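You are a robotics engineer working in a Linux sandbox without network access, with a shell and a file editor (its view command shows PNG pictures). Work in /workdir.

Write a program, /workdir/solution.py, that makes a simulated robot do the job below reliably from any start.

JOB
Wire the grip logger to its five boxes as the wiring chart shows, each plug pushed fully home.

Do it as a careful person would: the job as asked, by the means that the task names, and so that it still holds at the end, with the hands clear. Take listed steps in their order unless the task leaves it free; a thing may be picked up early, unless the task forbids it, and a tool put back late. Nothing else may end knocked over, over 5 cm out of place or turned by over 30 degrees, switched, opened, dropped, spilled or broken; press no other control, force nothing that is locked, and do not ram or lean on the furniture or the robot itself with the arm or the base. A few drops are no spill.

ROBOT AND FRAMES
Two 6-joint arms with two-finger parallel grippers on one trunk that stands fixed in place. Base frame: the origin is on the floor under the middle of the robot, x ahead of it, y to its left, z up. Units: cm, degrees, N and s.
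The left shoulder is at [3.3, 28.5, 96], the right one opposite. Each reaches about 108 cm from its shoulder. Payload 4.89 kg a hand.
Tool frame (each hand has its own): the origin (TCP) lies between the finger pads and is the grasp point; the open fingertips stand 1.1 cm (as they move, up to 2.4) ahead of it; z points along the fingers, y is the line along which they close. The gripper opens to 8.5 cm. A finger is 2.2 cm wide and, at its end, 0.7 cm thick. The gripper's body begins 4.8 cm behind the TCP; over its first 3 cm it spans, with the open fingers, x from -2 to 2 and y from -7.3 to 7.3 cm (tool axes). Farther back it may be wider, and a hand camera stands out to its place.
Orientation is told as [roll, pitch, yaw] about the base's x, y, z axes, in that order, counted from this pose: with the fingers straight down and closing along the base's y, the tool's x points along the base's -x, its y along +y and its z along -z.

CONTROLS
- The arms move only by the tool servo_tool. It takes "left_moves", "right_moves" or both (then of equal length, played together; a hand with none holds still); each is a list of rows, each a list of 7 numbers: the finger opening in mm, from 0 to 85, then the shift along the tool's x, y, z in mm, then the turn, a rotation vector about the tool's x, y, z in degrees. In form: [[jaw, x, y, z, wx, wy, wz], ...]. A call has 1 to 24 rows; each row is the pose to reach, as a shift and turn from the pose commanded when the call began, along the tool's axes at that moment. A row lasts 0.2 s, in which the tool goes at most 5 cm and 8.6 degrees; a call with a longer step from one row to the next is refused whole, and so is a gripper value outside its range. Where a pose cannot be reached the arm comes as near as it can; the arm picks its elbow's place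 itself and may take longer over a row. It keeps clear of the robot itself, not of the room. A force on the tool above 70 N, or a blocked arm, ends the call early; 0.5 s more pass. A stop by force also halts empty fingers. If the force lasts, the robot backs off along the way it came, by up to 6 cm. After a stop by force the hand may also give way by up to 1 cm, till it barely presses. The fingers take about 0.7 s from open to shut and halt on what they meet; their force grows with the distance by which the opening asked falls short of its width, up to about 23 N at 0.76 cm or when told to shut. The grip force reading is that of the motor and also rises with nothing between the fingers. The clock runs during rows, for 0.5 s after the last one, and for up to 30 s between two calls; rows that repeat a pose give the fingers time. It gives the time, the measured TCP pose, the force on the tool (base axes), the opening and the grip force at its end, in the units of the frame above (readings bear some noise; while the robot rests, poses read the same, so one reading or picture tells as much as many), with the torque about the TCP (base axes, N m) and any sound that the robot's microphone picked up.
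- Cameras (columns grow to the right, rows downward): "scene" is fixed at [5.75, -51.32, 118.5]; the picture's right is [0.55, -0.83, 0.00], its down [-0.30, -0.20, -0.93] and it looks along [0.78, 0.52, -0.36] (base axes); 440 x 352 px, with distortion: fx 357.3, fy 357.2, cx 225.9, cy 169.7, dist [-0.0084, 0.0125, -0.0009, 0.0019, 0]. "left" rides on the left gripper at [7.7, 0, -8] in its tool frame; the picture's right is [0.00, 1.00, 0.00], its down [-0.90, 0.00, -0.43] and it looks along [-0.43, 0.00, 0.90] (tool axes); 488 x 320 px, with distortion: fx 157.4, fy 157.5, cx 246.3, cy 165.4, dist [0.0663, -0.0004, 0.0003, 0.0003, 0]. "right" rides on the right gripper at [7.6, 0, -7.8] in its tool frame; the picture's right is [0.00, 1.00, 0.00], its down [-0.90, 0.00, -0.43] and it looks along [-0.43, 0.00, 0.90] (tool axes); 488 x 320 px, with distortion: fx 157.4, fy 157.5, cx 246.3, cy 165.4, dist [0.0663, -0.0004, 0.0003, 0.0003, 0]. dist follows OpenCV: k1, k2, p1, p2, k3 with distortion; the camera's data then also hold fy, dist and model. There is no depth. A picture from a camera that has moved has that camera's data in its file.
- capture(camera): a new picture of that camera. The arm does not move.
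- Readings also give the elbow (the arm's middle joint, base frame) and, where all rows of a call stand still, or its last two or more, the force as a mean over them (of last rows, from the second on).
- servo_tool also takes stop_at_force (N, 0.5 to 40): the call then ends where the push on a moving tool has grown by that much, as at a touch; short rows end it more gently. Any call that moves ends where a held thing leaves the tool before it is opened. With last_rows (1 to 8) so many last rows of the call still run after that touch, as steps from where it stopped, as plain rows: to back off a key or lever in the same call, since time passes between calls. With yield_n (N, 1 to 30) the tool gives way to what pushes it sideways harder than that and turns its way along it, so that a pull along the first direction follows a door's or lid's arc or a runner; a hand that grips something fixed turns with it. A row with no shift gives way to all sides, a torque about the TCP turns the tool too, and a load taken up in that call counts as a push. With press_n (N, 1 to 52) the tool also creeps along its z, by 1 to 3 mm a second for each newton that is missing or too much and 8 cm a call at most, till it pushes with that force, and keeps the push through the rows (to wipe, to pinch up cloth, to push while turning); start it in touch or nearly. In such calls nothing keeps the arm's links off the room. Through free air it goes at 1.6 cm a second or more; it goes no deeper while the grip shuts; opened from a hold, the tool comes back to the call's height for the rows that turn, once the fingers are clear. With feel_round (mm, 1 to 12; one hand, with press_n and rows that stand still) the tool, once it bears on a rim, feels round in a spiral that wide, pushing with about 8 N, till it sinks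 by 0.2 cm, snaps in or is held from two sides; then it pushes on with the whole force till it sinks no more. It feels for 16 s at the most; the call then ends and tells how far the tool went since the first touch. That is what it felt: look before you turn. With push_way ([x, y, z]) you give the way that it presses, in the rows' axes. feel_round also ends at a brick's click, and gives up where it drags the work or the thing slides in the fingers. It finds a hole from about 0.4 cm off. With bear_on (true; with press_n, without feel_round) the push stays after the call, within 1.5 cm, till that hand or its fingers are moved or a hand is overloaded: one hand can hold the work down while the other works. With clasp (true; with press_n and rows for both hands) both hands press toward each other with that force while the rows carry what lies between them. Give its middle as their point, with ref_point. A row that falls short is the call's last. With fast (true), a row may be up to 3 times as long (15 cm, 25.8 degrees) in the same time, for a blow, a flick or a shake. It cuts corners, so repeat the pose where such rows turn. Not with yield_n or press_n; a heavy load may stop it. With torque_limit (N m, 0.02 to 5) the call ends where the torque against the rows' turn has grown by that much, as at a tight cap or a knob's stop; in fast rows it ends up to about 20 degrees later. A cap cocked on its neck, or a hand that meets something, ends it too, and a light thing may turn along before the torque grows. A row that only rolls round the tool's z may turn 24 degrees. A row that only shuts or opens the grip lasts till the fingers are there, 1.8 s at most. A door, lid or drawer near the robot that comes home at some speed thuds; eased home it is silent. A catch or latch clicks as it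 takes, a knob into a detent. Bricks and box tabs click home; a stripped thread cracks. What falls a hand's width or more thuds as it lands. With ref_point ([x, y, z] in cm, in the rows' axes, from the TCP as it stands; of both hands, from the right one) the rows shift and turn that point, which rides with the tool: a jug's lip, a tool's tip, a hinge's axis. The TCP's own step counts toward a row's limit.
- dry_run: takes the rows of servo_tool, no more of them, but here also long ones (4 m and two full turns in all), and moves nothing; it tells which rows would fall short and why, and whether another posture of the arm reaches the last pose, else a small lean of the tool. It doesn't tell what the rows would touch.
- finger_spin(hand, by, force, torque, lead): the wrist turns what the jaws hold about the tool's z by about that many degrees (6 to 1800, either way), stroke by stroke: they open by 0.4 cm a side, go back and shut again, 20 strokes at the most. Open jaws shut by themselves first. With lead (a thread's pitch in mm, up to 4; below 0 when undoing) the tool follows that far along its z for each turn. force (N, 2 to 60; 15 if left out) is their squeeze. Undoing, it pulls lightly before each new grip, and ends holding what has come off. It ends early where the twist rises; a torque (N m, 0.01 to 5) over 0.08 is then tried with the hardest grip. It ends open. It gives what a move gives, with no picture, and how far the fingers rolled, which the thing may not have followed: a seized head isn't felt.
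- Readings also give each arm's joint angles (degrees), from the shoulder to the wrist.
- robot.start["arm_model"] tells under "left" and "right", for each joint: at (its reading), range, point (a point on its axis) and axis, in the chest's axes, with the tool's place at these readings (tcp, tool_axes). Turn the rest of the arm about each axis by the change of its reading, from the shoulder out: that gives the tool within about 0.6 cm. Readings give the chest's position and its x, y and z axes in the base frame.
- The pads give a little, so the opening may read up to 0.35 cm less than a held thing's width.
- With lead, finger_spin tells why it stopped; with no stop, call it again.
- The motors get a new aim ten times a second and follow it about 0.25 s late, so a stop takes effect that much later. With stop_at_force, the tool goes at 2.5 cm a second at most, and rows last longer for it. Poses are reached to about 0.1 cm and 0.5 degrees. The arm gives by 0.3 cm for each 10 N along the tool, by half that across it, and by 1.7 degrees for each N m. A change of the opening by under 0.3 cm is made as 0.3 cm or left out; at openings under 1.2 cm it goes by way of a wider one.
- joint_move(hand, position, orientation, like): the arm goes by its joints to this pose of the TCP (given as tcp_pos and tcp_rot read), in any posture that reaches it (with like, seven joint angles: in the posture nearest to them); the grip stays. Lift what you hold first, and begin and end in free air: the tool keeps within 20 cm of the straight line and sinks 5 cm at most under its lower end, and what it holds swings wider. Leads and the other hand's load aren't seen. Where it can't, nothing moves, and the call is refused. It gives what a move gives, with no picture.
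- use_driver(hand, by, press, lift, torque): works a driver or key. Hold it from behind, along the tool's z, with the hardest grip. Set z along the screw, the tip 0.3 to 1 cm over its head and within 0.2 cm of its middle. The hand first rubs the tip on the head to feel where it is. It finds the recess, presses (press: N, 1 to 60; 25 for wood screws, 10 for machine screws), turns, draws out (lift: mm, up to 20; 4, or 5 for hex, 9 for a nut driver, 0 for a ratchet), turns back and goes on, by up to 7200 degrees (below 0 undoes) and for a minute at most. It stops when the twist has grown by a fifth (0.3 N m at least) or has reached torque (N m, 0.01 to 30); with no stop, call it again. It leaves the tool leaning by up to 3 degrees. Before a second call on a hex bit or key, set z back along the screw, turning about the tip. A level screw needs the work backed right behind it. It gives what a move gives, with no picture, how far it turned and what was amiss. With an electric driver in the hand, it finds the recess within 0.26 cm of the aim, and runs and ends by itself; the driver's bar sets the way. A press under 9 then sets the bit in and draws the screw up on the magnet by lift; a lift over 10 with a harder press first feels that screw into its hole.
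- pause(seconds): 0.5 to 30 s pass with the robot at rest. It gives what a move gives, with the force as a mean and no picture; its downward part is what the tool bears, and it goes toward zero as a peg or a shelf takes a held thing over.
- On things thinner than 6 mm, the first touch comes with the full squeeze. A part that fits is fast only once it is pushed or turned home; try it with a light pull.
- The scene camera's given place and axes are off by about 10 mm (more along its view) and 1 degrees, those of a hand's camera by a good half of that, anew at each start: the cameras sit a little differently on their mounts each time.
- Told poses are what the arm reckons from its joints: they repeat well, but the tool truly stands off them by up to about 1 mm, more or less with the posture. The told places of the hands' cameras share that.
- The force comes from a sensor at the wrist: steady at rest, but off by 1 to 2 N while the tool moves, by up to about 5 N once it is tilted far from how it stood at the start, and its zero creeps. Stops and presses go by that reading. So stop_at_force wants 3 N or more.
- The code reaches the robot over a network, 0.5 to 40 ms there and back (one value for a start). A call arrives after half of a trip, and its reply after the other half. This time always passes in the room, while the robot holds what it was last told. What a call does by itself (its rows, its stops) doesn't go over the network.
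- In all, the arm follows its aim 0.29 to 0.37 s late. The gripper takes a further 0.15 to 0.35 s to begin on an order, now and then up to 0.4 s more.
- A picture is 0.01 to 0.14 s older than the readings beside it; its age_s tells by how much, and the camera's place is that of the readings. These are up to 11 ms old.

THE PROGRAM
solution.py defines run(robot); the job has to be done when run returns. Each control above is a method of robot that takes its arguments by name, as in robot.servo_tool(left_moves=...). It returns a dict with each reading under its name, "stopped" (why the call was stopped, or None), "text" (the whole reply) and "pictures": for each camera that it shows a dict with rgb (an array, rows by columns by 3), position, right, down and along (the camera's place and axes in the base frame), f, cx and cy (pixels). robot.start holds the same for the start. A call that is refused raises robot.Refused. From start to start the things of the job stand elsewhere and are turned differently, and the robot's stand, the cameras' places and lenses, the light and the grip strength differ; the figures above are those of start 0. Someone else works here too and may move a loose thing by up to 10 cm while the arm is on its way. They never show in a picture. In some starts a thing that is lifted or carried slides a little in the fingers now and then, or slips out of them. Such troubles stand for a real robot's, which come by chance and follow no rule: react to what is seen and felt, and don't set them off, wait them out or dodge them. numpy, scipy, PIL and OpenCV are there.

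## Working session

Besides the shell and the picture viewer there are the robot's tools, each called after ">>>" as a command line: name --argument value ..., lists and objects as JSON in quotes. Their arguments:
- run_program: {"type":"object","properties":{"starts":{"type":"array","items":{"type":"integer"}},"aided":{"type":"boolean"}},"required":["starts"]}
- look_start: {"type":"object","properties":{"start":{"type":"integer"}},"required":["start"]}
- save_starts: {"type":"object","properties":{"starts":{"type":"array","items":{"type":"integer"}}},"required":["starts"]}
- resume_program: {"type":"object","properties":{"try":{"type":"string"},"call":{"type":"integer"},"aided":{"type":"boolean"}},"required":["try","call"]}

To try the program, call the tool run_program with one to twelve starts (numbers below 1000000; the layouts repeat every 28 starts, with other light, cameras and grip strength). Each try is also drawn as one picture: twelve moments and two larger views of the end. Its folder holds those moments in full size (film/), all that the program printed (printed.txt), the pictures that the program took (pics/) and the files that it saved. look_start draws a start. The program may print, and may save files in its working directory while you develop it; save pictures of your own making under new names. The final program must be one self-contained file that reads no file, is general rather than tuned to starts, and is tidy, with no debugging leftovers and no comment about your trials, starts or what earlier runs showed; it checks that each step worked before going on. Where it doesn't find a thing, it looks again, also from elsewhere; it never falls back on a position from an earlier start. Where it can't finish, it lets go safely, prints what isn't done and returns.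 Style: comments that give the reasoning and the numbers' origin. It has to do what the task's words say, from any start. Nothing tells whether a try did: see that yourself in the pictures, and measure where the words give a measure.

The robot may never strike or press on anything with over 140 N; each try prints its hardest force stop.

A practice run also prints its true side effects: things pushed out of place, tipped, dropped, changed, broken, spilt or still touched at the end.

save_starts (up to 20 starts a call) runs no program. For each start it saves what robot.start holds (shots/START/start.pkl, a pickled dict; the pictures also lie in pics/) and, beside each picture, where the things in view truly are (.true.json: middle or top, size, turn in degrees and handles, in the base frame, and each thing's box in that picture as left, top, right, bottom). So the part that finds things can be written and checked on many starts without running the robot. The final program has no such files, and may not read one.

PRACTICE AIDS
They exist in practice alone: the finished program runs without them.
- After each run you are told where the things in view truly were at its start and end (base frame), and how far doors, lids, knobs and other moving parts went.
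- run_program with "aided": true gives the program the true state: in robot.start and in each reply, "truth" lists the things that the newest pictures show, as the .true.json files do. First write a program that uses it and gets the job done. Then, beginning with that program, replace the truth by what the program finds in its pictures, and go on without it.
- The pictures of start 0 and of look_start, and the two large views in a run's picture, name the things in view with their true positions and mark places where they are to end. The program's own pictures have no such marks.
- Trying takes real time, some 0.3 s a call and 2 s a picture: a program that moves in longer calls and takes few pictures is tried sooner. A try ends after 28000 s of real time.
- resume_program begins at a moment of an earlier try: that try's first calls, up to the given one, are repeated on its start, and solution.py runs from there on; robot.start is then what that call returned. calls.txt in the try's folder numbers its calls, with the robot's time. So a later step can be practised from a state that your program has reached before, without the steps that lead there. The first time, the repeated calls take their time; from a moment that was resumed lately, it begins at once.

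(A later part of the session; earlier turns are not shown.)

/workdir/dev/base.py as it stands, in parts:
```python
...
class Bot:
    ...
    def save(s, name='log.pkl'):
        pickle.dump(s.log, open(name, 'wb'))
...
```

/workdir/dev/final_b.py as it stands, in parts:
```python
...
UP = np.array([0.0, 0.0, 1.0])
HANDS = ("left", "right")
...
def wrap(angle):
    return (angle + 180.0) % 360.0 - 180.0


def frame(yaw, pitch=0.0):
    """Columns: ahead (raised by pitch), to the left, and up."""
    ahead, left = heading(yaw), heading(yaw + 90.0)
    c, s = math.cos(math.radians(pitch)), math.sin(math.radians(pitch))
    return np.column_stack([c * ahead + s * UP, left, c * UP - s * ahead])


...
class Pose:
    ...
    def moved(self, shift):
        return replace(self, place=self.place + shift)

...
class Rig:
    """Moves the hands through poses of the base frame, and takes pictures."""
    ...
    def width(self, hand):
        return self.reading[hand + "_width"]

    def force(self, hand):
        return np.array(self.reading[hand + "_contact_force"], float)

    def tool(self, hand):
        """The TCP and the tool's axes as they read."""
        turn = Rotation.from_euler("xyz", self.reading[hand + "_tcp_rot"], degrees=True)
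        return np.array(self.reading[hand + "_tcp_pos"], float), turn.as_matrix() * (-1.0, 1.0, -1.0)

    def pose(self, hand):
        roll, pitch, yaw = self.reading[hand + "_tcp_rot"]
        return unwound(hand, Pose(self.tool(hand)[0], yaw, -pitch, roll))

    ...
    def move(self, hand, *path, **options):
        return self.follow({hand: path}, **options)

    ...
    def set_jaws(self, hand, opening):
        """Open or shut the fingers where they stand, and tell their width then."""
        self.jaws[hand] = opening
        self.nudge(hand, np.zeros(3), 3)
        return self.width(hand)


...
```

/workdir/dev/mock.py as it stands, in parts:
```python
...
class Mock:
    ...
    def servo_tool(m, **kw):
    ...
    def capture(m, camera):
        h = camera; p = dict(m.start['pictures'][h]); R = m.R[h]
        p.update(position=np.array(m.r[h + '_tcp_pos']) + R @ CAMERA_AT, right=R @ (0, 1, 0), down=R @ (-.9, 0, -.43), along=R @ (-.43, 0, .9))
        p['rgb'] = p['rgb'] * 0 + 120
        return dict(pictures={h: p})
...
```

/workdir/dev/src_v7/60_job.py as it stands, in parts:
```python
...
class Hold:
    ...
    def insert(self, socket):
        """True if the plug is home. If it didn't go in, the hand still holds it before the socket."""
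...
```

```bash
cd /workdir; ls runs/024_start229/pics | grep png | tr '\n' ' '; echo; ls runs/024_start230/pics | grep png | tr '\n' ' '; echo; cat src/20_view.py
```

```text
000_left.png 000_right.png 000_scene.png 002_left.png 003_right.png 005_left.png 006_right.png 009_left.png 010_right.png 012_left.png 013_right.png 015_left.png 016_right.png 018_left.png 019_right.png 022_left.png 023_right.png 026_right.png 028_right.png 031_right.png 033_right.png 048_right.png 051_right.png 053_right.png 055_right.png 087_right.png 089_right.png 092_right.png 094_right.png 124_right.png 127_right.png 129_right.png 131_right.png 144_right.png 146_right.png 149_right.png 151_right.png 183_right.png 186_left.png 188_left.png 190_left.png 220_right.png 222_right.png 224_right.png 226_right.png 236_right.png 238_right.png 241_right.png 243_right.png 255_right.png 257_right.png 259_right.png 261_right.png 289_right.png 291_right.png 293_right.png 295_right.png 322_left.png 325_left.png 327_left.png 329_left.png 341_left.png 343_left.png 345_left.png 347_left.png 373_left.png 375_left.png 377_left.png 379_left.png 404_left.png 406_left.png 408_left.png 410_left.png 422_left.png 424_left.png 426_left.png 428_left.png 457_left.png 459_left.png 461_left.png 463_left.png 
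000_left.png 000_right.png 000_scene.png 002_left.png 003_right.png 005_left.png 006_right.png 009_left.png 010_right.png 012_left.png 013_right.png 016_left.png 017_right.png 019_left.png 020_right.png 022_left.png 023_right.png 026_right.png 029_right.png 031_right.png 033_right.png 066_right.png 070_right.png 072_right.png 074_right.png 109_right.png 113_left.png 115_left.png 117_left.png 131_left.png 133_right.png 135_right.png 137_right.png 169_left.png 171_left.png 173_left.png 175_left.png 207_right.png 210_right.png 212_right.png 214_right.png 242_right.png 244_right.png 246_right.png 248_right.png 260_right.png 262_right.png 264_right.png 267_right.png 276_right.png 279_right.png 281_right.png 283_right.png 295_right.png 297_right.png 299_right.png 301_right.png 329_left.png 331_left.png 333_left.png 335_left.png 361_left.png 365_left.png 367_left.png 369_left.png 395_left.png 397_left.png 399_left.png 401_left.png 431_left.png 433_left.png 435_left.png 437_left.png 

# ------------------------------------------------------------------ pictures

def fingertip(opening):
    """How far the fingertips stand ahead of the TCP: 1.1 open, 2.4 shut, on a 5.7 cm link."""
    return math.sqrt(5.7 ** 2 - (opening / 2 - 0.57) ** 2) - 3.3


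class View:
    """A picture of a hand's camera, with the pose of that hand."""

    def __init__(self, hand, picture, tcp, tool, opening, mount):
        self.hand, self.tcp, self.tool, self.opening = hand, tcp, tool, opening
        self.rgb = np.asarray(picture["rgb"], np.float32)
        self.told_eye = np.array(picture["position"], float)
        told = np.column_stack([picture["right"], picture["down"], picture["along"]])
        self.told_axes = Rotation.from_matrix(told).as_matrix()
        self.focus = np.array([picture["f"], picture.get("fy", picture["f"])])
        self.centre = np.array([picture["cx"], picture["cy"]])
        self.dist = np.array(picture.get("dist", np.zeros(5)), float)
        self.set_mount(mount)

    def set_mount(self, mount):
        """mount: the camera's true shift (cm) and turn (degrees) in its told axes."""
        self.eye = self.told_eye + self.told_axes @ mount[:3]
        self.axes = self.told_axes @ Rotation.from_rotvec(mount[3:], degrees=True).as_matrix()

    def project(self, points):
        """Pixels of points, by OpenCV's lens model; far outside for points behind the camera."""
        local = (points - self.eye) @ self.axes
        depth = np.maximum(local[..., 2], 1e-3)
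        x, y = np.clip(local[..., 0] / depth, -3, 3), np.clip(local[..., 1] / depth, -3, 3)
        k1, k2, p1, p2, k3 = self.dist
        r2 = np.minimum(x * x + y * y, 4.0)
        gain = 1 + r2 * (k1 + r2 * (k2 + r2 * k3))
        u = x * gain + 2 * p1 * x * y + p2 * (r2 + 2 * x * x)
        v = y * gain + 2 * p2 * x * y + p1 * (r2 + 2 * y * y)
        return np.stack([u, v], -1) * self.focus + self.centre

    def sample(self, grid):
        """The colours at a grid of points, and whether the picture shows each of them."""
        pixels = self.project(grid).astype(np.float32)
        rows, columns = self.rgb.shape[:2]
        inside = ((pixels >= 1) & (pixels <= (columns - 2, rows - 2))).all(-1)
        colours = cv2.remap(self.rgb, pixels, None, cv2.INTER_CUBIC, borderMode=cv2.BORDER_REPLICATE)
        return np.maximum(colours, 0.0), inside & ~self.behind_fingers(grid)

    def behind_fingers(self, points):
        """Whether the gripper may be in the line of sight to each point."""
        eye = (self.eye - self.tcp) @ self.tool
        way = (points - self.eye) @ self.tool
        run = np.maximum(-way[..., 0], 1e-3)

        def crossing(x):
            share = (eye[0] - x) / run
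            return np.abs(eye[1] + share * way[..., 1]), eye[2] + share * way[..., 2]

        tip, half = fingertip(self.opening), self.opening / 2
        near_y, near_z = crossing(1.3)
        far_y = crossing(-1.4)[0]
        past_tips = near_z > tip + 0.25
        between = (far_y < half - 0.15) & (near_z > -4.5)
        # The pad's outer side slopes away for 2.5 cm; above that the links spread quickly.
        above = tip - near_z
        outside = near_y > half + 1.2 + 0.45 * above + 2.2 * np.maximum(above - 2.0, 0.0)
        return ~(past_tips | between | outside)


def plane_grid(origin, across, down, columns, rows, step):
    """Points of a plane, laid out like a picture's pixels."""
    v, u = np.mgrid[0:rows, 0:columns]
    return origin + step * (u[..., None] * across + v[..., None] * down)


# ------------------------------------------------------------------ finding the sockets

FACE_STEP = 0.08      # cm per sample of a housing's front, a little finer than a pixel there
HOLE_HALF = 13        # samples; the pattern then stays within the 2.4 cm plate round a hole


def hole_pattern(shape):
    """A dark hole, a little wider than its pin, on an even plate."""
    size = 2 * HOLE_HALF + 1
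    x, y = (np.mgrid[0:4 * size, 0:4 * size][::-1] - 2 * size + 0.5) * FACE_STEP / 4
    a, b = shape.pin_width / 2 + 0.07, shape.pin_height / 2 + 0.07
    hole = np.hypot(x, y) < a if shape.round else (np.abs(x) < a) & (np.abs(y) < b)
    hole = cv2.resize(hole.astype(np.float32), (size, size), interpolation=cv2.INTER_AREA)
    return 1.0 - cv2.GaussianBlur(hole, (0, 0), 1.3)


def hole_scores(view, middle, yaw, shape, reach_y, reach_z):
    """How like a hole the front looks round a place, so many samples to each side and up and down."""
    across, a, b = heading(yaw - 90.0), reach_y + HOLE_HALF, reach_z + HOLE_HALF
    grid = plane_grid(middle - FACE_STEP * (a * across - b * UP), across, -UP,
                      2 * a + 1, 2 * b + 1, FACE_STEP)
    colours, shown = view.sample(grid)
    grey, pattern = colours.mean(-1), hole_pattern(shape)
    score = cv2.matchTemplate(grey, pattern, cv2.TM_CCOEFF_NORMED)
    inner = (slice(HOLE_HALF, -HOLE_HALF),) * 2
    whole = cv2.erode(shown.astype(np.uint8), np.ones(pattern.shape, np.uint8))[inner] > 0
    # Grain on an even face may look like a hole too, but is far too faint for one.
    dark = cv2.blur(grey, (5, 5))[inner] < 0.9 * cv2.blur(grey, pattern.shape)[inner]
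    return np.where(whole & dark, score, 0.0)


def find_row(views):
    """The row's place, to about a centimetre, from the whole pattern of holes; None if unsure."""
    reach = int(70 / FACE_STEP)
    ys = (reach - np.arange(2 * reach + 1)) * FACE_STEP
    middle = np.array([ROW_X, 0.0, SOCKET_Z])
    votes = 0.0
    for view in views:
        # An uncorrected camera may put the holes 3 cm too high or low, 1 cm aside, and a tenth too far apart.
        holes = {shape: ramp(hole_scores(view, middle, 0.0, shape, reach, 36).max(0), 0.7, 0.9)
                 for shape in set(PLUGS.values())}
        eye = view.eye[1]
        fits = [sum(np.interp(-eye - (ys + offset - eye) * scale, -ys, ndimage.maximum_filter1d(holes[PLUGS[lead]], 7))
                    for _, lead, offset in CHART) for scale in np.linspace(0.87, 1.13, 21)]
        votes += ndimage.uniform_filter1d(ndimage.maximum_filter1d(np.max(fits, axis=0), 31), 31) / len(views)
    y = ys[votes.argmax()]
    # A view shows about six holes; shifted by one of the logger's sockets, the pattern still fits half of them.
    if votes.max() < max(2.5, votes[np.abs(ys - y) > 3.0].max() + 0.5):
        return None
    return Row([middle + (0.0, y + offset, 0.0) for _, _, offset in CHART])


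def see_hole(view, socket, yaw, reach):
    """The pixel of a socket's hole if it shows within so many samples of its expected place."""
    score = hole_scores(view, socket.place, yaw, socket.shape, reach, reach)
    v, u = np.unravel_index(score.argmax(), score.shape)
    if not (0 < u < 2 * reach and 0 < v < 2 * reach) or score[v - 1:v + 2, u - 1:u + 2].min() < 0.6:
        return None
    if score[v, u] < 0.86:    # lettering reaches 0.8, clear holes 0.9 and more
        return None

    def peak(a, b, c):
        return 0.5 * (a - c) / min(a - 2 * b + c, -1e-6)

    right, down = u + peak(*score[v, u - 1:u + 2]) - reach, v + peak(*score[v - 1:v + 2, u]) - reach
    return view.project(socket.place + FACE_STEP * (right * heading(yaw - 90.0) - down * UP))


def adjust(views, row):
    """Fit both camera mounts and all sockets to the holes in the views (bundle adjustment).

    Returns the row, the mounts, and for each hand the number of holes that agree with the fit.
    """
    offsets = np.array([offset for _, _, offset in CHART])
    # Spread of a mount's shift and turn, as the robot's description gives them.
    mount_spread = np.tile([0.5, 0.5, 0.9, 0.6, 0.6, 0.6], 2)
    pixel_spread = 0.25

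    def unpack(values):
        mounts = dict(zip(HANDS, values[:12].reshape(2, 6)))
        x, y, yaw = values[12:15]
        places = (x, y, SOCKET_Z) + offsets[:, None] * heading(yaw + 90.0) + values[15:].reshape(-1, 3)
        for view in views:
            view.set_mount(mounts[view.hand])
        return mounts, places, yaw

    def misses(values):
        places = unpack(values)[1]
        return [views[i].project(places[seen]) - pixels for i, seen, pixels in sightings]

    def residuals(values):
        # A socket is held loosely to the row's pattern, so that a hidden one has a place too.
        return np.concatenate([values[:12] / mount_spread, values[14:15] / 3.0, values[15:] / 0.06]
                              + [miss.ravel() / pixel_spread for miss in misses(values)])

    values = np.concatenate([np.zeros(12), row.middle[:2], np.zeros(1 + 3 * len(CHART))])
    mounts = unpack(values)[0]
    agreeing = dict.fromkeys(HANDS, 0)
    # At first a hole may show 3 cm from its place. The logger's could then be taken for each other.
    lone = [j for j, offset in enumerate(offsets) if abs(offset) > 10.0]
    for reach, sought in ((40, lone), (14, range(len(CHART))), (8, range(len(CHART))), (5, range(len(CHART)))):
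        sightings = []
        for i, view in enumerate(views):
            found = {j: see_hole(view, row.sockets[j], row.yaw, reach) for j in sought}
            seen = [j for j in found if found[j] is not None]
            if seen:
                sightings.append((i, seen, np.array([found[j] for j in seen])))
        if not sightings:
            return row, mounts, agreeing
        values = least_squares(residuals, values, loss="soft_l1", f_scale=1.5, max_nfev=40).x
        mounts, places, yaw = unpack(values)
        row = Row(places, yaw)
    for (i, _, _), miss in zip(sightings, misses(values)):
        agreeing[views[i].hand] += int((np.linalg.norm(miss, axis=1) < 0.7).sum())
    return row, mounts, agreeing
```

```bash
cd /workdir; cat > dev/capmap.py <<'E'
import glob, os
def capmap(r):
    caps=[int(l.split()[0]) for l in open(f'/workdir/runs/{r}/calls.txt') if 'capture' in l]
    pics=[p for p in sorted(glob.glob(f'/workdir/runs/{r}/pics/*.png')) if not os.path.basename(p).startswith('000')]
    assert len(caps)==len(pics),(len(caps),len(pics))
    return dict(zip(caps,pics))
E
python3 - <<'E'
import sys; sys.path.insert(0,'dev')
from capmap import capmap
from PIL import Image
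ims=[]
for r,ns in (('024_start229',(190,192,194)),('024_start230',(228,230,232))):
    m=capmap(r)
    for n in ns:
        print(n,m[n])
        im=Image.open(m[n]).convert('RGB')
        ims.append(im.crop((94,10,394,250)).resize((600,480),Image.LANCZOS))
M=Image.new('RGB',(1800,960))
for i,im in enumerate(ims): M.paste(im,(600*(i%3),480*(i//3)))
M.save('dev/m.png')
E
```

```text
190 /workdir/runs/024_start229/pics/222_right.png
192 /workdir/runs/024_start229/pics/224_right.png
194 /workdir/runs/024_start229/pics/226_right.png
228 /workdir/runs/024_start230/pics/262_right.png
230 /workdir/runs/024_start230/pics/264_right.png
232 /workdir/runs/024_start230/pics/267_right.png
```

View /workdir/dev/m.png

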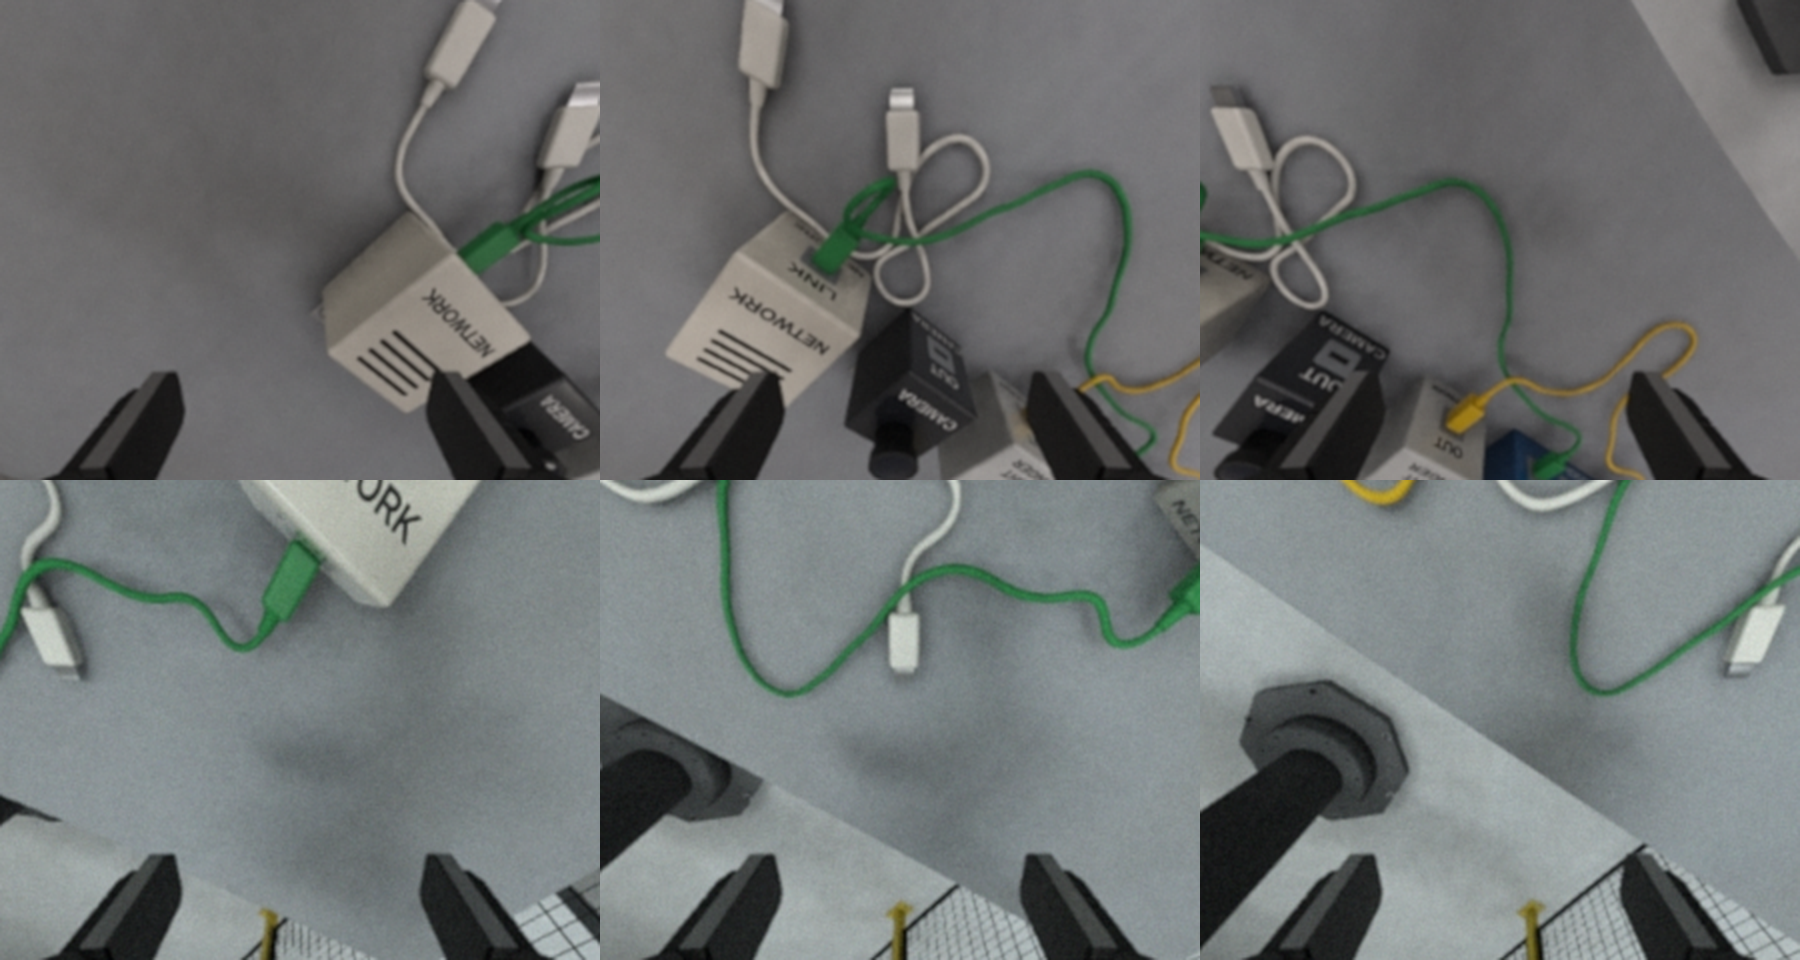

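```bash
cd /workdir; grep -h "TEXT" runs/022*/dev.txt | sed -E 's/^ *[0-9]+ c[0-9]+ +//; s/[0-9.]+/#/g' | cut -c1-150 | sort | uniq -c | sort -rn | head; python3 - <<'E'
import sys; sys.path.insert(0,'dev')
from capmap import capmap
from PIL import Image
m=capmap('025_start238')
n=max(m); print(n,m[n], sorted(m)[-6:])
Image.open(m[n]).convert('RGB').resize((1464,960),Image.LANCZOS).save('dev/m.png')
L=[l.split() for l in open('runs/025_start238/calls.txt')]
t0=0; out=[]
for k,t,_,kind in [l[:4] for l in L]:
    t=float(t)
    if int(k)>630: out.append((f"[{k}]" if int(k)%10==0 else "")+("c" if kind=='capture' else "%.1f"%(t-t0)))
    t0=t
print(' '.join(out))
E
```

```text
771 /workdir/runs/025_start238/pics/829_right.png [641, 652, 654, 656, 658, 771]
1.2 2.0 c 6.3 c 1.9 c 1.8 c [640]11.2 c 4.2 1.1 2.2 1.6 1.7 8.1 2.6 1.9 [650]1.6 3.0 c 5.4 c 2.6 c 1.8 c 7.5 [660]1.1 2.2 1.6 1.6 10.9 1.7 1.2 1.2 1.1 1.0 [670]1.0 0.8 1.3 1.2 1.6 1.7 1.2 0.8 1.0 1.7 [680]2.1 3.2 1.0 2.3 1.6 1.2 1.1 0.8 1.2 1.6 [690]1.5 1.2 1.1 2.4 1.7 1.2 1.0 1.3 1.6 1.2 [700]2.1 1.9 2.2 1.7 1.2 1.0 0.9 1.2 1.6 1.2 [710]1.5 1.0 2.3 1.6 1.2 1.1 0.8 1.2 1.7 1.2 [720]1.1 1.0 2.4 1.7 1.2 1.0 1.0 1.7 1.2 3.4 [730]0.9 2.4 1.6 1.2 1.1 0.8 1.2 1.7 1.2 1.4 [740]1.1 2.4 1.6 1.3 2.0 1.4 1.9 1.5 1.4 0.8 [750]1.1 2.2 1.8 2.4 1.2 0.9 0.8 1.0 1.6 1.3 [760]0.8 1.0 2.5 1.6 1.2 1.7 1.4 1.2 2.9 1.4 [770]3.1 c 3.4 0.8 2.5 1.6 1.2 1.1 1.2 1.8 [780]1.5 1.2 1.1 2.4 1.6 1.3 1.0 1.2 1.6 1.3 [790]1.3 1.0 2.4 1.7 1.2 1.0 1.3 1.6 1.4 3.3
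```

View /workdir/dev/m.png

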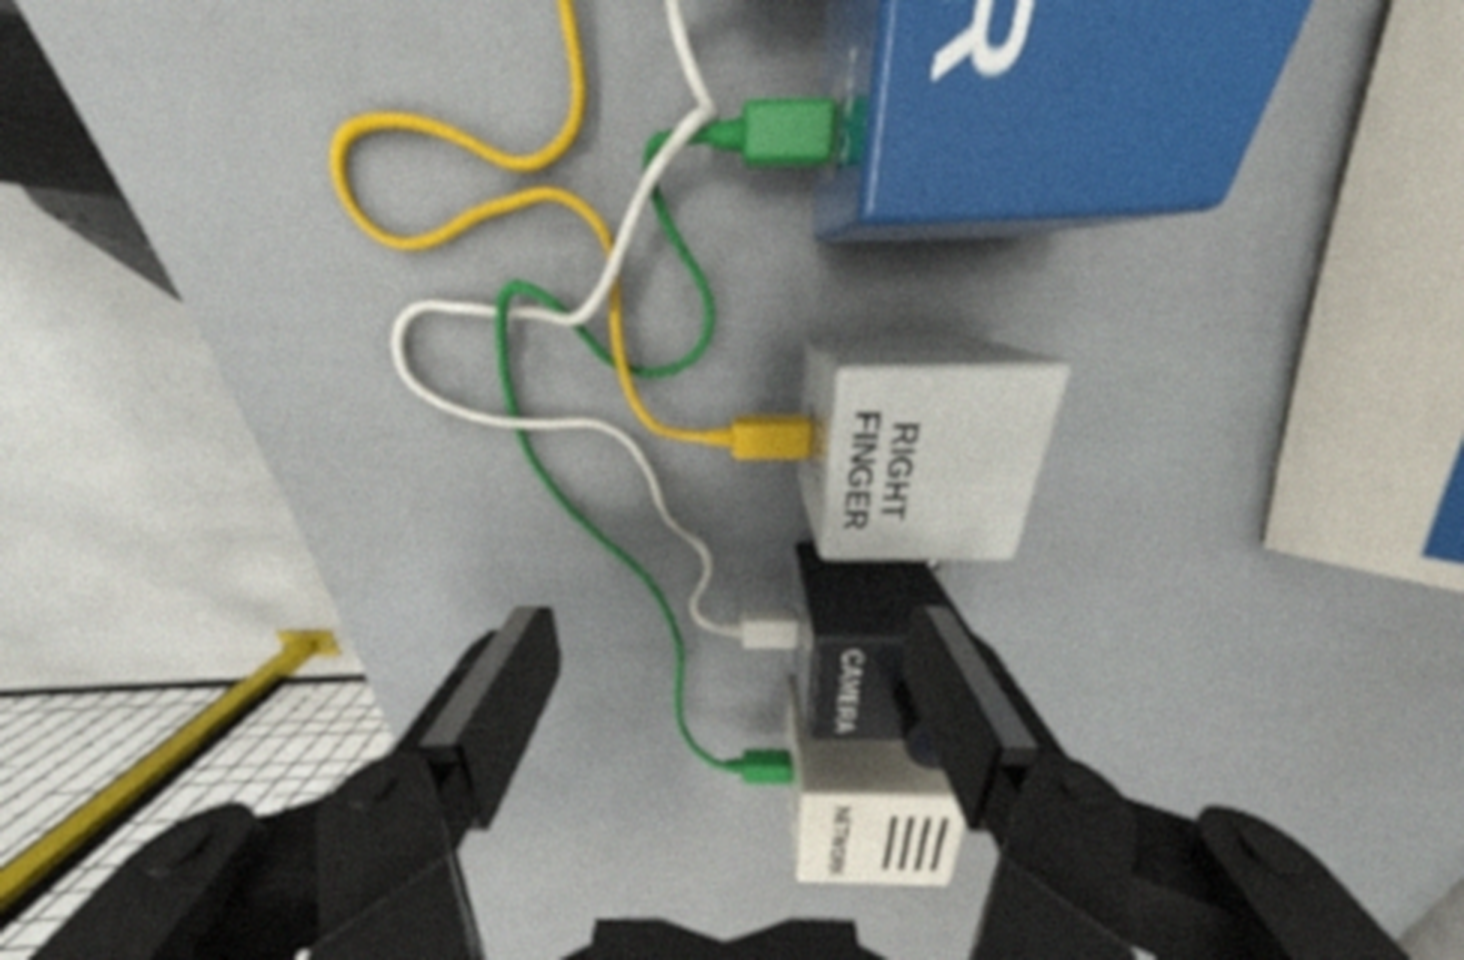

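```bash
cd /workdir; grep -c AGAIN runs/02[0-2]*/dev.txt | tr '\n' ' '; echo; for f in runs/02[0-2]*/dev.txt; do a=$(grep -c "AGAIN" $f); p=$(grep -c " pressed " $f); h=$(awk '/AGAIN/{x=1} x&&/HELDUP/{n++} END{print n+0}' $f); echo -n "$(basename $(dirname $f)):$a/$p/$h  "; done; echo; python3 - <<'E'
import glob
for r in sorted(glob.glob('/workdir/runs/02[345]_start*')):
    L=[l.split() for l in open(r+'/calls.txt')]
    # the check begins after the last capture that's followed by a carry
    t=[float(l[1]) for l in L]; kind=[l[3] for l in L]
    caps=[i for i,k in enumerate(kind) if k=='capture']
    # last group of three measuring pictures
    g=[i for i in caps if i-2 in caps and i-4 in caps][-1]
    d=[b-a for a,b in zip(t[g:],t[g+1:])]
    downs=[j for j in range(1,len(d)-1) if 2.1<d[j]<2.65 and 1.45<d[j+1]<2.05]
    print(r[-3:], 'calls after last measure', len(d), 'downs', len(downs)-1, 'looks', len([c for c in caps if c>g]))
E
```

```text
runs/020_start59/dev.txt:39 runs/020_start61/dev.txt:10 runs/020_start62/dev.txt:10 runs/020_start63/dev.txt:10 runs/020_start64/dev.txt:10 runs/020_start65/dev.txt:40 runs/020_start66/dev.txt:10 runs/020_start80/dev.txt:30 runs/021_start108/dev.txt:10 runs/021_start110/dev.txt:10 runs/021_start111/dev.txt:10 runs/021_start121/dev.txt:11 runs/021_start67/dev.txt:20 runs/021_start84/dev.txt:10 runs/021_start87/dev.txt:19 runs/021_start93/dev.txt:32 runs/022_start100/dev.txt:10 runs/022_start101/dev.txt:10 runs/022_start102/dev.txt:10 runs/022_start103/dev.txt:10 runs/022_start85/dev.txt:10 runs/022_start86/dev.txt:10 runs/022_start88/dev.txt:10 runs/022_start93/dev.txt:10 runs/022_start96/dev.txt:10 runs/022_start97/dev.txt:10 runs/022_start98/dev.txt:10 runs/022_start99/dev.txt:10 
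020_start59:39/40/1  020_start61:10/10/0  020_start62:10/10/0  020_start63:10/10/0  020_start64:10/10/0  020_start65:40/40/0  020_start66:10/10/0  020_start80:30/31/1  021_start108:10/10/0  021_start110:10/10/0  021_start111:10/10/0  021_start121:11/13/2  021_start67:20/20/0  021_start84:10/10/0  021_start87:19/19/0  021_start93:32/32/1  022_start100:10/10/0  022_start101:10/10/0  022_start102:10/10/0  022_start103:10/10/0  022_start85:10/10/0  022_start86:10/10/0  022_start88:10/10/0  022_start93:10/11/0  022_start96:10/10/0  022_start97:10/10/0  022_start98:10/10/0  022_start99:10/10/0  
216 calls after last measure 120 downs 11 looks 0
217 calls after last measure 121 downs 11 looks 0
218 calls after last measure 118 downs 9 looks 0
219 calls after last measure 120 downs 9 looks 0
220 calls after last measure 121 downs 11 looks 0
221 calls after last measure 123 downs 9 looks 0
222 calls after last measure 134 downs 11 looks 0
223 calls after last measure 127 downs 9 looks 0
224 calls after last measure 125 downs 11 looks 0
225 calls after last measure 123 downs 10 looks 0
226 calls after last measure 122 downs 10 looks 0
227 calls after last measure 141 downs 12 looks 0
228 calls after last measure 125 downs 12 looks 0
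229 calls after last measure 126 downs 10 looks 0
230 calls after last measure 133 downs 13 looks 0
231 calls after last measure 123 downs 10 looks 0
232 calls after last measure 124 downs 10 looks 0
233 calls after last measure 135 downs 12 looks 0
234 calls after last measure 122 downs 12 looks 0
235 calls after last measure 124 downs 10 looks 0
236 calls after last measure 123 downs 12 looks 0
237 calls after last measure 122 downs 9 looks 0
238 calls after last measure 141 downs 12 looks 1
239 calls after last measure 119 downs 9 looks 0
240 calls after last measure 120 downs 9 looks 0
241 calls after last measure 125 downs 9 looks 0
242 calls after last measure 119 downs 10 looks 0
243 calls after last measure 133 downs 12 looks 0
```

```bash
cd /workdir; cat > dev/probe2.py <<'E'
import numpy as np
from PIL import Image
STAGES = (1.8, 0.0)
def run(robot):
    r = robot.start
    hand = min(('left', 'right'), key=lambda h: r[h + '_tcp_pos'][2])
    def show(tag, r):
        print(tag, r[hand + '_tcp_pos'], r[hand + '_tcp_rot'], 'F', r[hand + '_contact_force'], 'T', r[hand + '_wrist_torque'], 'w', r[hand + '_width'], r[hand + '_finger_force'], (r.get('stopped') or '')[:90])
        c = robot.capture(camera=hand)
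        Image.fromarray(c['pictures'][hand]['rgb']).crop((164, 130, 324, 260)).resize((640, 520), Image.LANCZOS).save('p_%s.png' % tag)
        tcp = np.array(r[hand + '_tcp_pos'])
        for t in c.get('truth') or []:
            if t['name'].endswith('plug') and np.linalg.norm(np.array(t['centre']) - tcp) < 6:
                print('   ', t['name'], t['centre'], t['yaw'], t['tilt'], t.get('size'))
    show('start', r)
    for k, w in enumerate(STAGES):
        r = robot.servo_tool(**{hand + '_moves': [[10 * w, 0, 0, 0, 0, 0, 0]] * 3})
        show('%d' % k, r)
E
cp dev/probe2.py solution.py
```

```text
(no output)
```

>>> resume_program --try "024_start230" --call 235 --aided true

```text
start 230: the program ran to its end; ended at 432 s after 5 calls; force stops 0; side effects: lg white lead a is still touched; lg green lead is still touched; picture: runs/028_start230/film.png
truly, at the start (base frame, cm): black lead middle [77.3, 7.5, 74.4]; black plug middle [68.2, 4.3, 74.6], turned 68.0 degrees; black plug middle [70.5, 15.6, 74.6], turned 78.0 degrees; red lead middle [82.3, 38.5, 74.3]; red plug middle [75.4, 29.8, 74.7], turned 111.0 degrees; red plug middle [71.3, 40.4, 74.7], turned 111.0 degrees; yellow lead middle [76.3, 5.3, 74.3]; yellow plug middle [66.7, -0.4, 74.7], turned 88.0 degrees; yellow plug middle [67.1, 11.0, 74.7], turned 91.0 degrees; white lead middle [83.0, -38.7, 74.4]; white plug middle [80.3, -43.9, 74.5], turned 81.0 degrees; white plug middle [82.0, -32.7, 74.5], turned 81.0 degrees; green lead middle [81.8, -20.8, 74.3]; green plug middle [79.7, -28.3, 74.6], turned 101.0 degrees; green plug middle [77.5, -17.1, 74.6], turned 101.0 degrees
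truly, at the end (base frame, cm): black lead middle [73.7, -7.4, 74.4]; black plug middle [67.1, -2.6, 74.6], turned 16.0 degrees; black plug middle [73.6, 2.5, 74.6], turned 31.0 degrees; red lead middle [82.3, 38.5, 74.3]; red plug middle [75.4, 29.8, 74.7], turned 111.0 degrees; red plug middle [71.3, 40.4, 74.7], turned 111.0 degrees; yellow lead middle [75.5, -11.1, 75.4]; yellow plug middle [85.9, -20.5, 77.6], turned -90.0 degrees; yellow plug middle [85.9, -2.0, 77.6], turned -90.0 degrees; white lead middle [78.5, -16.9, 75.7]; white plug middle [75.1, -31.1, 74.6], turned 125.0 degrees; white plug middle [85.0, -6.4, 77.6], turned -90.0 degrees; green lead middle [76.7, -25.5, 75.5]; green plug middle [85.2, -40.5, 77.6], turned -90.0 degrees; green plug middle [85.2, -10.8, 77.6], turned -90.0 degrees; wiring chart middle [111.1, -5.9, 87.3], turned -78.0 degrees
start [75.85, -30.67, 77.03] [0.1, -6.0, -145.0] F [0.7, -0.4, 0.2] T [0.06, 0.09, 0.0] w 2.8 0.2 
    white plug [75.1, -31.1, 74.5] 126.0 90 [1.7, 1.1, 4.7]
0 [75.85, -30.67, 77.02] [0.1, -6.0, -145.0] F [0.5, -0.6, -0.1] T [0.1, 0.1, 0.0] w 1.88 2.4 
    white plug [75.1, -31.2, 74.6] 125.0 90 [1.7, 1.1, 4.7]
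1 [75.85, -30.67, 77.05] [0.1, -6.0, -145.0] F [0.5, -0.5, 0.2] T [0.05, 0.09, 0.01] w 1.72 22.6 
    white plug [75.1, -31.1, 74.6] 125.0 90 [1.7, 1.1, 4.7]
```

>>> resume_program --try "024_start229" --call 197 --aided true

```text
start 229: the program ran to its end; ended at 351 s after 5 calls; force stops 0; side effects: lg white lead b is still touched; lg green lead is still touched; picture: runs/029_start229/film.png
truly, at the start (base frame, cm): black lead middle [81.8, 12.6, 74.2]; black plug middle [76.5, 6.4, 74.6], turned 98.0 degrees; black plug middle [74.9, 17.7, 74.6], turned 98.0 degrees; red lead middle [84.6, 28.2, 74.3]; red plug middle [78.7, 24.0, 74.8], turned 114.0 degrees; red plug middle [74.0, 34.4, 74.7], turned 114.0 degrees; yellow lead middle [82.6, -4.3, 74.3]; yellow plug middle [75.2, -9.2, 74.7], turned 77.0 degrees; yellow plug middle [77.8, 1.9, 74.7], turned 77.0 degrees; white lead middle [82.8, -38.7, 74.4]; white plug middle [80.6, -48.6, 74.5], turned 108.0 degrees; white plug middle [78.8, -41.1, 74.8], turned 134.0 degrees; green lead middle [82.8, -21.1, 74.7]; green plug middle [84.4, -27.2, 74.7], turned 121.0 degrees; green plug middle [78.6, -17.4, 74.6], turned 120.0 degrees
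truly, at the end (base frame, cm): black lead middle [81.8, 12.6, 74.2]; black plug middle [76.5, 6.4, 74.6], turned 98.0 degrees; black plug middle [74.9, 17.7, 74.6], turned 98.0 degrees; red lead middle [84.6, 28.2, 74.3]; red plug middle [78.7, 24.0, 74.8], turned 114.0 degrees; red plug middle [74.0, 34.4, 74.7], turned 114.0 degrees; yellow lead middle [76.7, -11.4, 75.5]; yellow plug middle [85.9, -20.5, 77.6], turned -90.0 degrees; yellow plug middle [85.9, -2.0, 77.6], turned -90.0 degrees; white lead middle [82.7, -38.6, 74.4]; white plug middle [80.6, -48.6, 74.5], turned 108.0 degrees; white plug middle [78.7, -41.0, 75.0], turned 134.0 degrees; green lead middle [79.1, -29.3, 76.5]; green plug middle [85.2, -40.5, 77.5], turned -90.0 degrees; green plug middle [85.3, -10.8, 77.6], turned -90.0 degrees
start [78.85, -40.98, 77.12] [-0.1, -10.1, 44.4] F [-0.7, -0.1, 1.6] T [-0.04, -0.06, -0.01] w 2.85 0.2 
    white plug [78.7, -41.0, 74.8] 134.0 90 [1.7, 1.1, 4.7]
0 [78.85, -40.98, 77.07] [0.4, -9.6, 44.3] F [-0.6, -0.1, 1.1] T [-0.03, -0.01, -0.01] w 1.95 4.2 
    white plug [78.7, -40.9, 74.8] 137.0 90 [1.7, 1.1, 4.7]
1 [78.83, -40.99, 77.09] [0.3, -9.6, 44.1] F [-13.7, 8.0, 6.0] T [-0.04, -0.12, -0.24] w 1.72 34.3 
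    white plug [78.7, -41.0, 75.0] 134.0 90 [1.7, 1.1, 4.7]
```

```bash
cd /workdir; cp dev/final_b.py solution.py; python3 - <<'E'
from PIL import Image
M=Image.new('RGB',(1920,1040))
for j,r in enumerate(('028_start230','029_start229')):
    for i,t in enumerate(('start','0','1')):
        M.paste(Image.open(f'runs/{r}/p_{t}.png'),(640*i,520*j))
M.resize((1536,832)).save('dev/m.png')
E
```

```text
(no output)
```

View /workdir/dev/m.png

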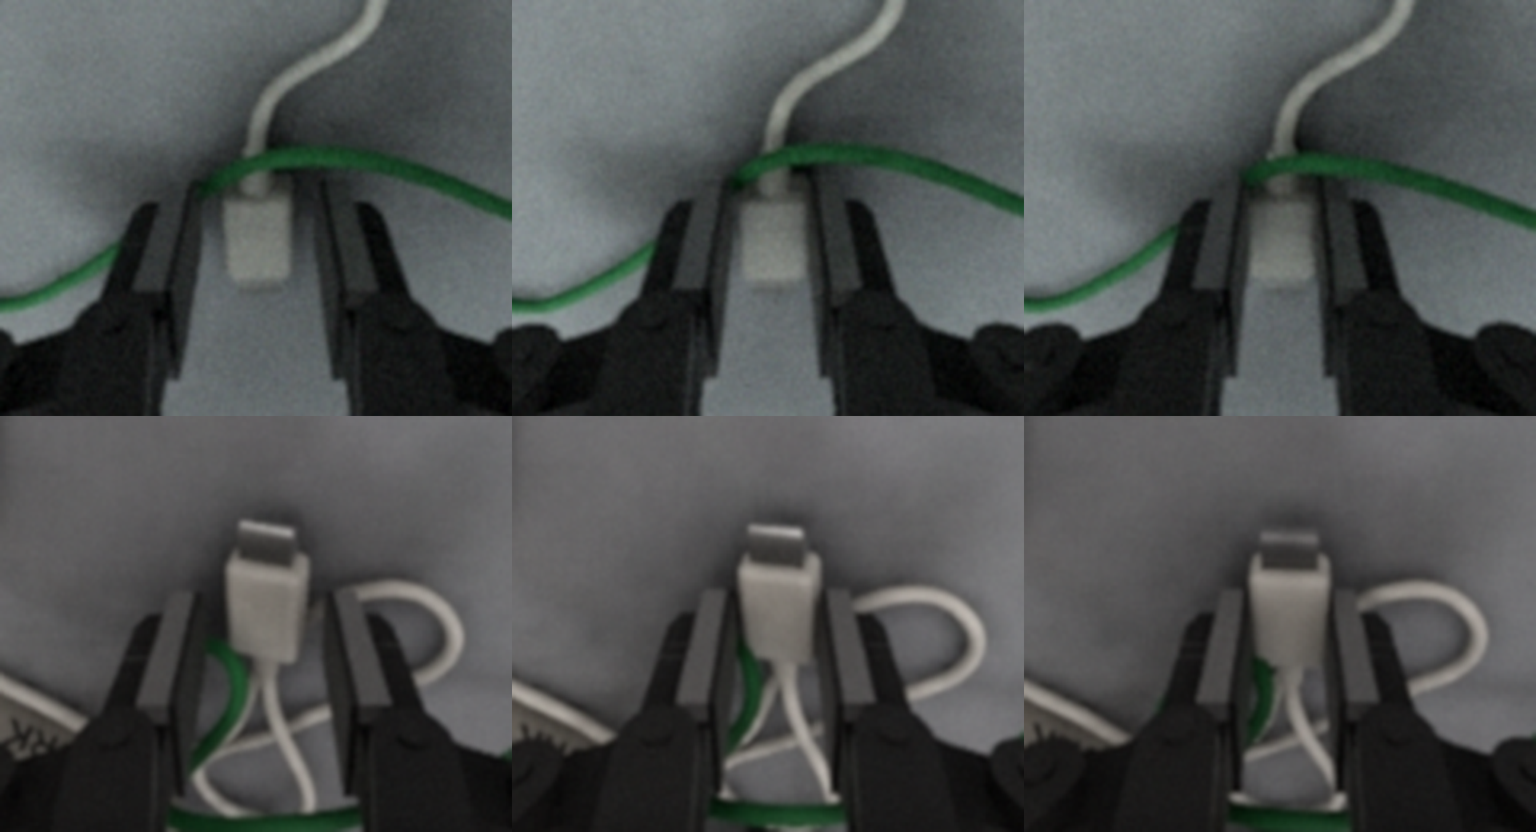

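```bash
cd /workdir; cat > dev/x_shut.py <<'E'
import random
def run(robot):
    rig = Rig(robot); hand = min(HANDS, key=lambda h: rig.tool(h)[0][2]); rig.jaws[hand] = 2.8
    base = rig.pose(hand); rng = np.random.default_rng(SEED)
    def plug():
        c = robot.capture(camera=hand)
        T = [t for t in c['truth'] if t['name'] == 'white plug']
        t = min(T, key=lambda t: np.linalg.norm(np.array(t['centre']) - base.place))
        return np.array(t['centre']), t['yaw']
    p0, y0 = plug(); out = []
    def state():
        r = rig.reading; s = r['stopped'] or ''
        return 'w%.2f/%.0f F%.0f' % (rig.width(hand), r[hand + '_finger_force'], np.linalg.norm(rig.force(hand))) + (' !!' + s.split(':')[1].split('(')[0][-14:] if s else '')
    for k in range(TRIALS):
        name, dz, stages = STRATS[k % len(STRATS)]
        line = '%s %s |' % (name, state())
        for w in stages:
            rig.set_jaws(hand, w); line += ' ' + state()
            if rig.reading['stopped']: break
            if w > 1.75 and rig.width(hand) > w + 0.17: line += ' held'; break
        rig.set_jaws(hand, 2.8); rig.move(hand, base.moved(3.5 * UP))
        p, y = plug(); d = p - p0
        print(line, '| d', np.round(d, 1), round(wrap(y - y0)))
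        if np.linalg.norm(d) > 1.5: break
        dz = STRATS[(k + 1) % len(STRATS)][1]
        goal = replace(base, yaw=base.yaw + wrap(y - y0)).moved(d * (1, 1, 0) + frame(base.yaw) @ (rng.normal(0, .15), rng.normal(0, .08), rng.normal(0, .04) + dz))
        rig.move(hand, goal, step=0.5, stop_at_force=12.0)
E
mk() { (cat dev/final_b.py; echo "$1"; cat dev/x_shut.py) > solution.py; }; mk "SEED=1; TRIALS=16; STRATS=[('A',0.0,(1.8,0.0))]"
```

```text
(no output)
```

>>> resume_program --try "024_start229" --call 197 --aided true

```text
start 229: the program ran to its end; ended at 377 s after 24 calls; force stops 1, the hardest at 70 N; side effects: none; picture: runs/030_start229/film.png
truly, at the start (base frame, cm): black lead middle [81.8, 12.6, 74.2]; black plug middle [76.5, 6.4, 74.6], turned 98.0 degrees; black plug middle [74.9, 17.7, 74.6], turned 98.0 degrees; red lead middle [84.6, 28.2, 74.3]; red plug middle [78.7, 24.0, 74.8], turned 114.0 degrees; red plug middle [74.0, 34.4, 74.7], turned 114.0 degrees; yellow lead middle [82.6, -4.3, 74.3]; yellow plug middle [75.2, -9.2, 74.7], turned 77.0 degrees; yellow plug middle [77.8, 1.9, 74.7], turned 77.0 degrees; white lead middle [82.8, -38.7, 74.4]; white plug middle [80.6, -48.6, 74.5], turned 108.0 degrees; white plug middle [78.8, -41.1, 74.8], turned 134.0 degrees; green lead middle [82.8, -21.1, 74.7]; green plug middle [84.4, -27.2, 74.7], turned 121.0 degrees; green plug middle [78.6, -17.4, 74.6], turned 120.0 degrees
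truly, at the end (base frame, cm): black lead middle [81.8, 12.6, 74.2]; black plug middle [76.5, 6.4, 74.6], turned 98.0 degrees; black plug middle [74.9, 17.7, 74.6], turned 98.0 degrees; red lead middle [84.6, 28.2, 74.3]; red plug middle [78.7, 24.0, 74.8], turned 114.0 degrees; red plug middle [74.0, 34.4, 74.7], turned 114.0 degrees; yellow lead middle [76.7, -11.4, 75.5]; yellow plug middle [85.9, -20.5, 77.6], turned -90.0 degrees; yellow plug middle [85.9, -2.0, 77.6], turned -90.0 degrees; white lead middle [81.6, -38.8, 74.3]; white plug middle [80.5, -48.6, 74.5], turned 110.0 degrees; white plug middle [77.3, -41.6, 74.6], turned 137.0 degrees; green lead middle [79.3, -29.7, 76.4]; green plug middle [85.2, -40.5, 77.5], turned -89.0 degrees; green plug middle [85.3, -10.8, 77.6], turned -90.0 degrees
A w2.85/0 F2 | w1.95/4 F1 w0.27/31 F2 !!limit at 70 N  | d [-1.1 -0.7 -0.2] -1
A w2.81/1 F2 | w1.87/3 F3 w1.72/35 F6 | d [-1.2 -0.7 -0.2] 3
A w2.77/0 F1 | w1.87/3 F2 w1.72/34 F2 | d [-1.3 -0.6 -0.2] 3
A w2.81/0 F1 | w1.91/4 F2 w1.72/34 F4 | d [-1.4 -0.6 -0.2] 3
```

>>> resume_program --try "024_start230" --call 235 --aided true

```text
start 230: the program ran to its end; ended at 551 s after 97 calls; force stops 0; side effects: none; picture: runs/031_start230/film.png
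truly, at the start (base frame, cm): black lead middle [77.3, 7.5, 74.4]; black plug middle [68.2, 4.3, 74.6], turned 68.0 degrees; black plug middle [70.5, 15.6, 74.6], turned 78.0 degrees; red lead middle [82.3, 38.5, 74.3]; red plug middle [75.4, 29.8, 74.7], turned 111.0 degrees; red plug middle [71.3, 40.4, 74.7], turned 111.0 degrees; yellow lead middle [76.3, 5.3, 74.3]; yellow plug middle [66.7, -0.4, 74.7], turned 88.0 degrees; yellow plug middle [67.1, 11.0, 74.7], turned 91.0 degrees; white lead middle [83.0, -38.7, 74.4]; white plug middle [80.3, -43.9, 74.5], turned 81.0 degrees; white plug middle [82.0, -32.7, 74.5], turned 81.0 degrees; green lead middle [81.8, -20.8, 74.3]; green plug middle [79.7, -28.3, 74.6], turned 101.0 degrees; green plug middle [77.5, -17.1, 74.6], turned 101.0 degrees
truly, at the end (base frame, cm): black lead middle [73.7, -7.4, 74.4]; black plug middle [67.1, -2.6, 74.6], turned 16.0 degrees; black plug middle [73.6, 2.5, 74.6], turned 31.0 degrees; red lead middle [82.3, 38.5, 74.3]; red plug middle [75.4, 29.8, 74.7], turned 111.0 degrees; red plug middle [71.3, 40.4, 74.7], turned 111.0 degrees; yellow lead middle [75.5, -11.1, 75.4]; yellow plug middle [85.9, -20.5, 77.6], turned -90.0 degrees; yellow plug middle [85.9, -2.0, 77.6], turned -90.0 degrees; white lead middle [78.4, -17.0, 75.7]; white plug middle [74.4, -30.4, 74.5], turned 114.0 degrees; white plug middle [85.0, -6.4, 77.6], turned -90.0 degrees; green lead middle [76.9, -25.2, 75.4]; green plug middle [85.2, -40.5, 77.6], turned -90.0 degrees; green plug middle [85.2, -10.8, 77.6], turned -90.0 degrees; wiring chart middle [111.1, -5.9, 87.3], turned -78.0 degrees
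A w2.80/0 F1 | w1.88/2 F0 w1.72/23 F1 | d [ 0.  -0.1  0. ] -1
A w2.80/0 F0 | w1.84/1 F1 w1.72/23 F1 | d [ 0.  -0.1  0. ] -1
A w2.80/0 F1 | w1.80/0 F1 w1.68/23 F0 | d [ 0.  -0.1  0. ] 0
A w2.80/0 F1 | w1.84/0 F1 w1.68/22 F1 | d [ 0.  -0.1  0. ] 0
A w2.80/0 F1 | w1.80/0 F1 w1.68/22 F0 | d [ 0.  -0.1  0. ] -1
A w2.80/0 F1 | w1.84/0 F1 w1.72/23 F1 | d [0. 0. 0.] -1
A w2.80/0 F1 | w1.84/0 F0 w1.72/22 F0 | d [0. 0. 0.] -1
A w2.80/0 F1 | w1.84/0 F1 w1.72/23 F1 | d [-0.1  0.1  0. ] -2
A w2.80/0 F1 | w1.84/0 F1 w1.72/23 F1 | d [-0.1  0.   0. ] -3
A w2.80/0 F1 | w1.84/0 F1 w1.72/23 F1 | d [-0.2  0.1  0. ] -4
A w2.80/0 F1 | w1.80/0 F1 w1.72/22 F1 | d [-0.3  0.2  0. ] -6
A w2.80/0 F1 | w1.84/0 F1 w1.72/23 F1 | d [-0.4  0.3  0. ] -8
A w2.80/0 F1 | w1.80/0 F1 w1.68/23 F1 | d [-0.4  0.3  0. ] -9
A w2.80/0 F1 | w1.80/0 F1 w1.72/23 F1 | d [-0.4  0.5  0. ] -10
A w2.80/0 F1 | w1.80/1 F1 w1.72/23 F1 | d [-0.6  0.6  0. ] -12
A w2.80/0 F1 | w1.84/1 F1 w1.68/23 F1 | d [-0.7  0.7  0. ] -12
```

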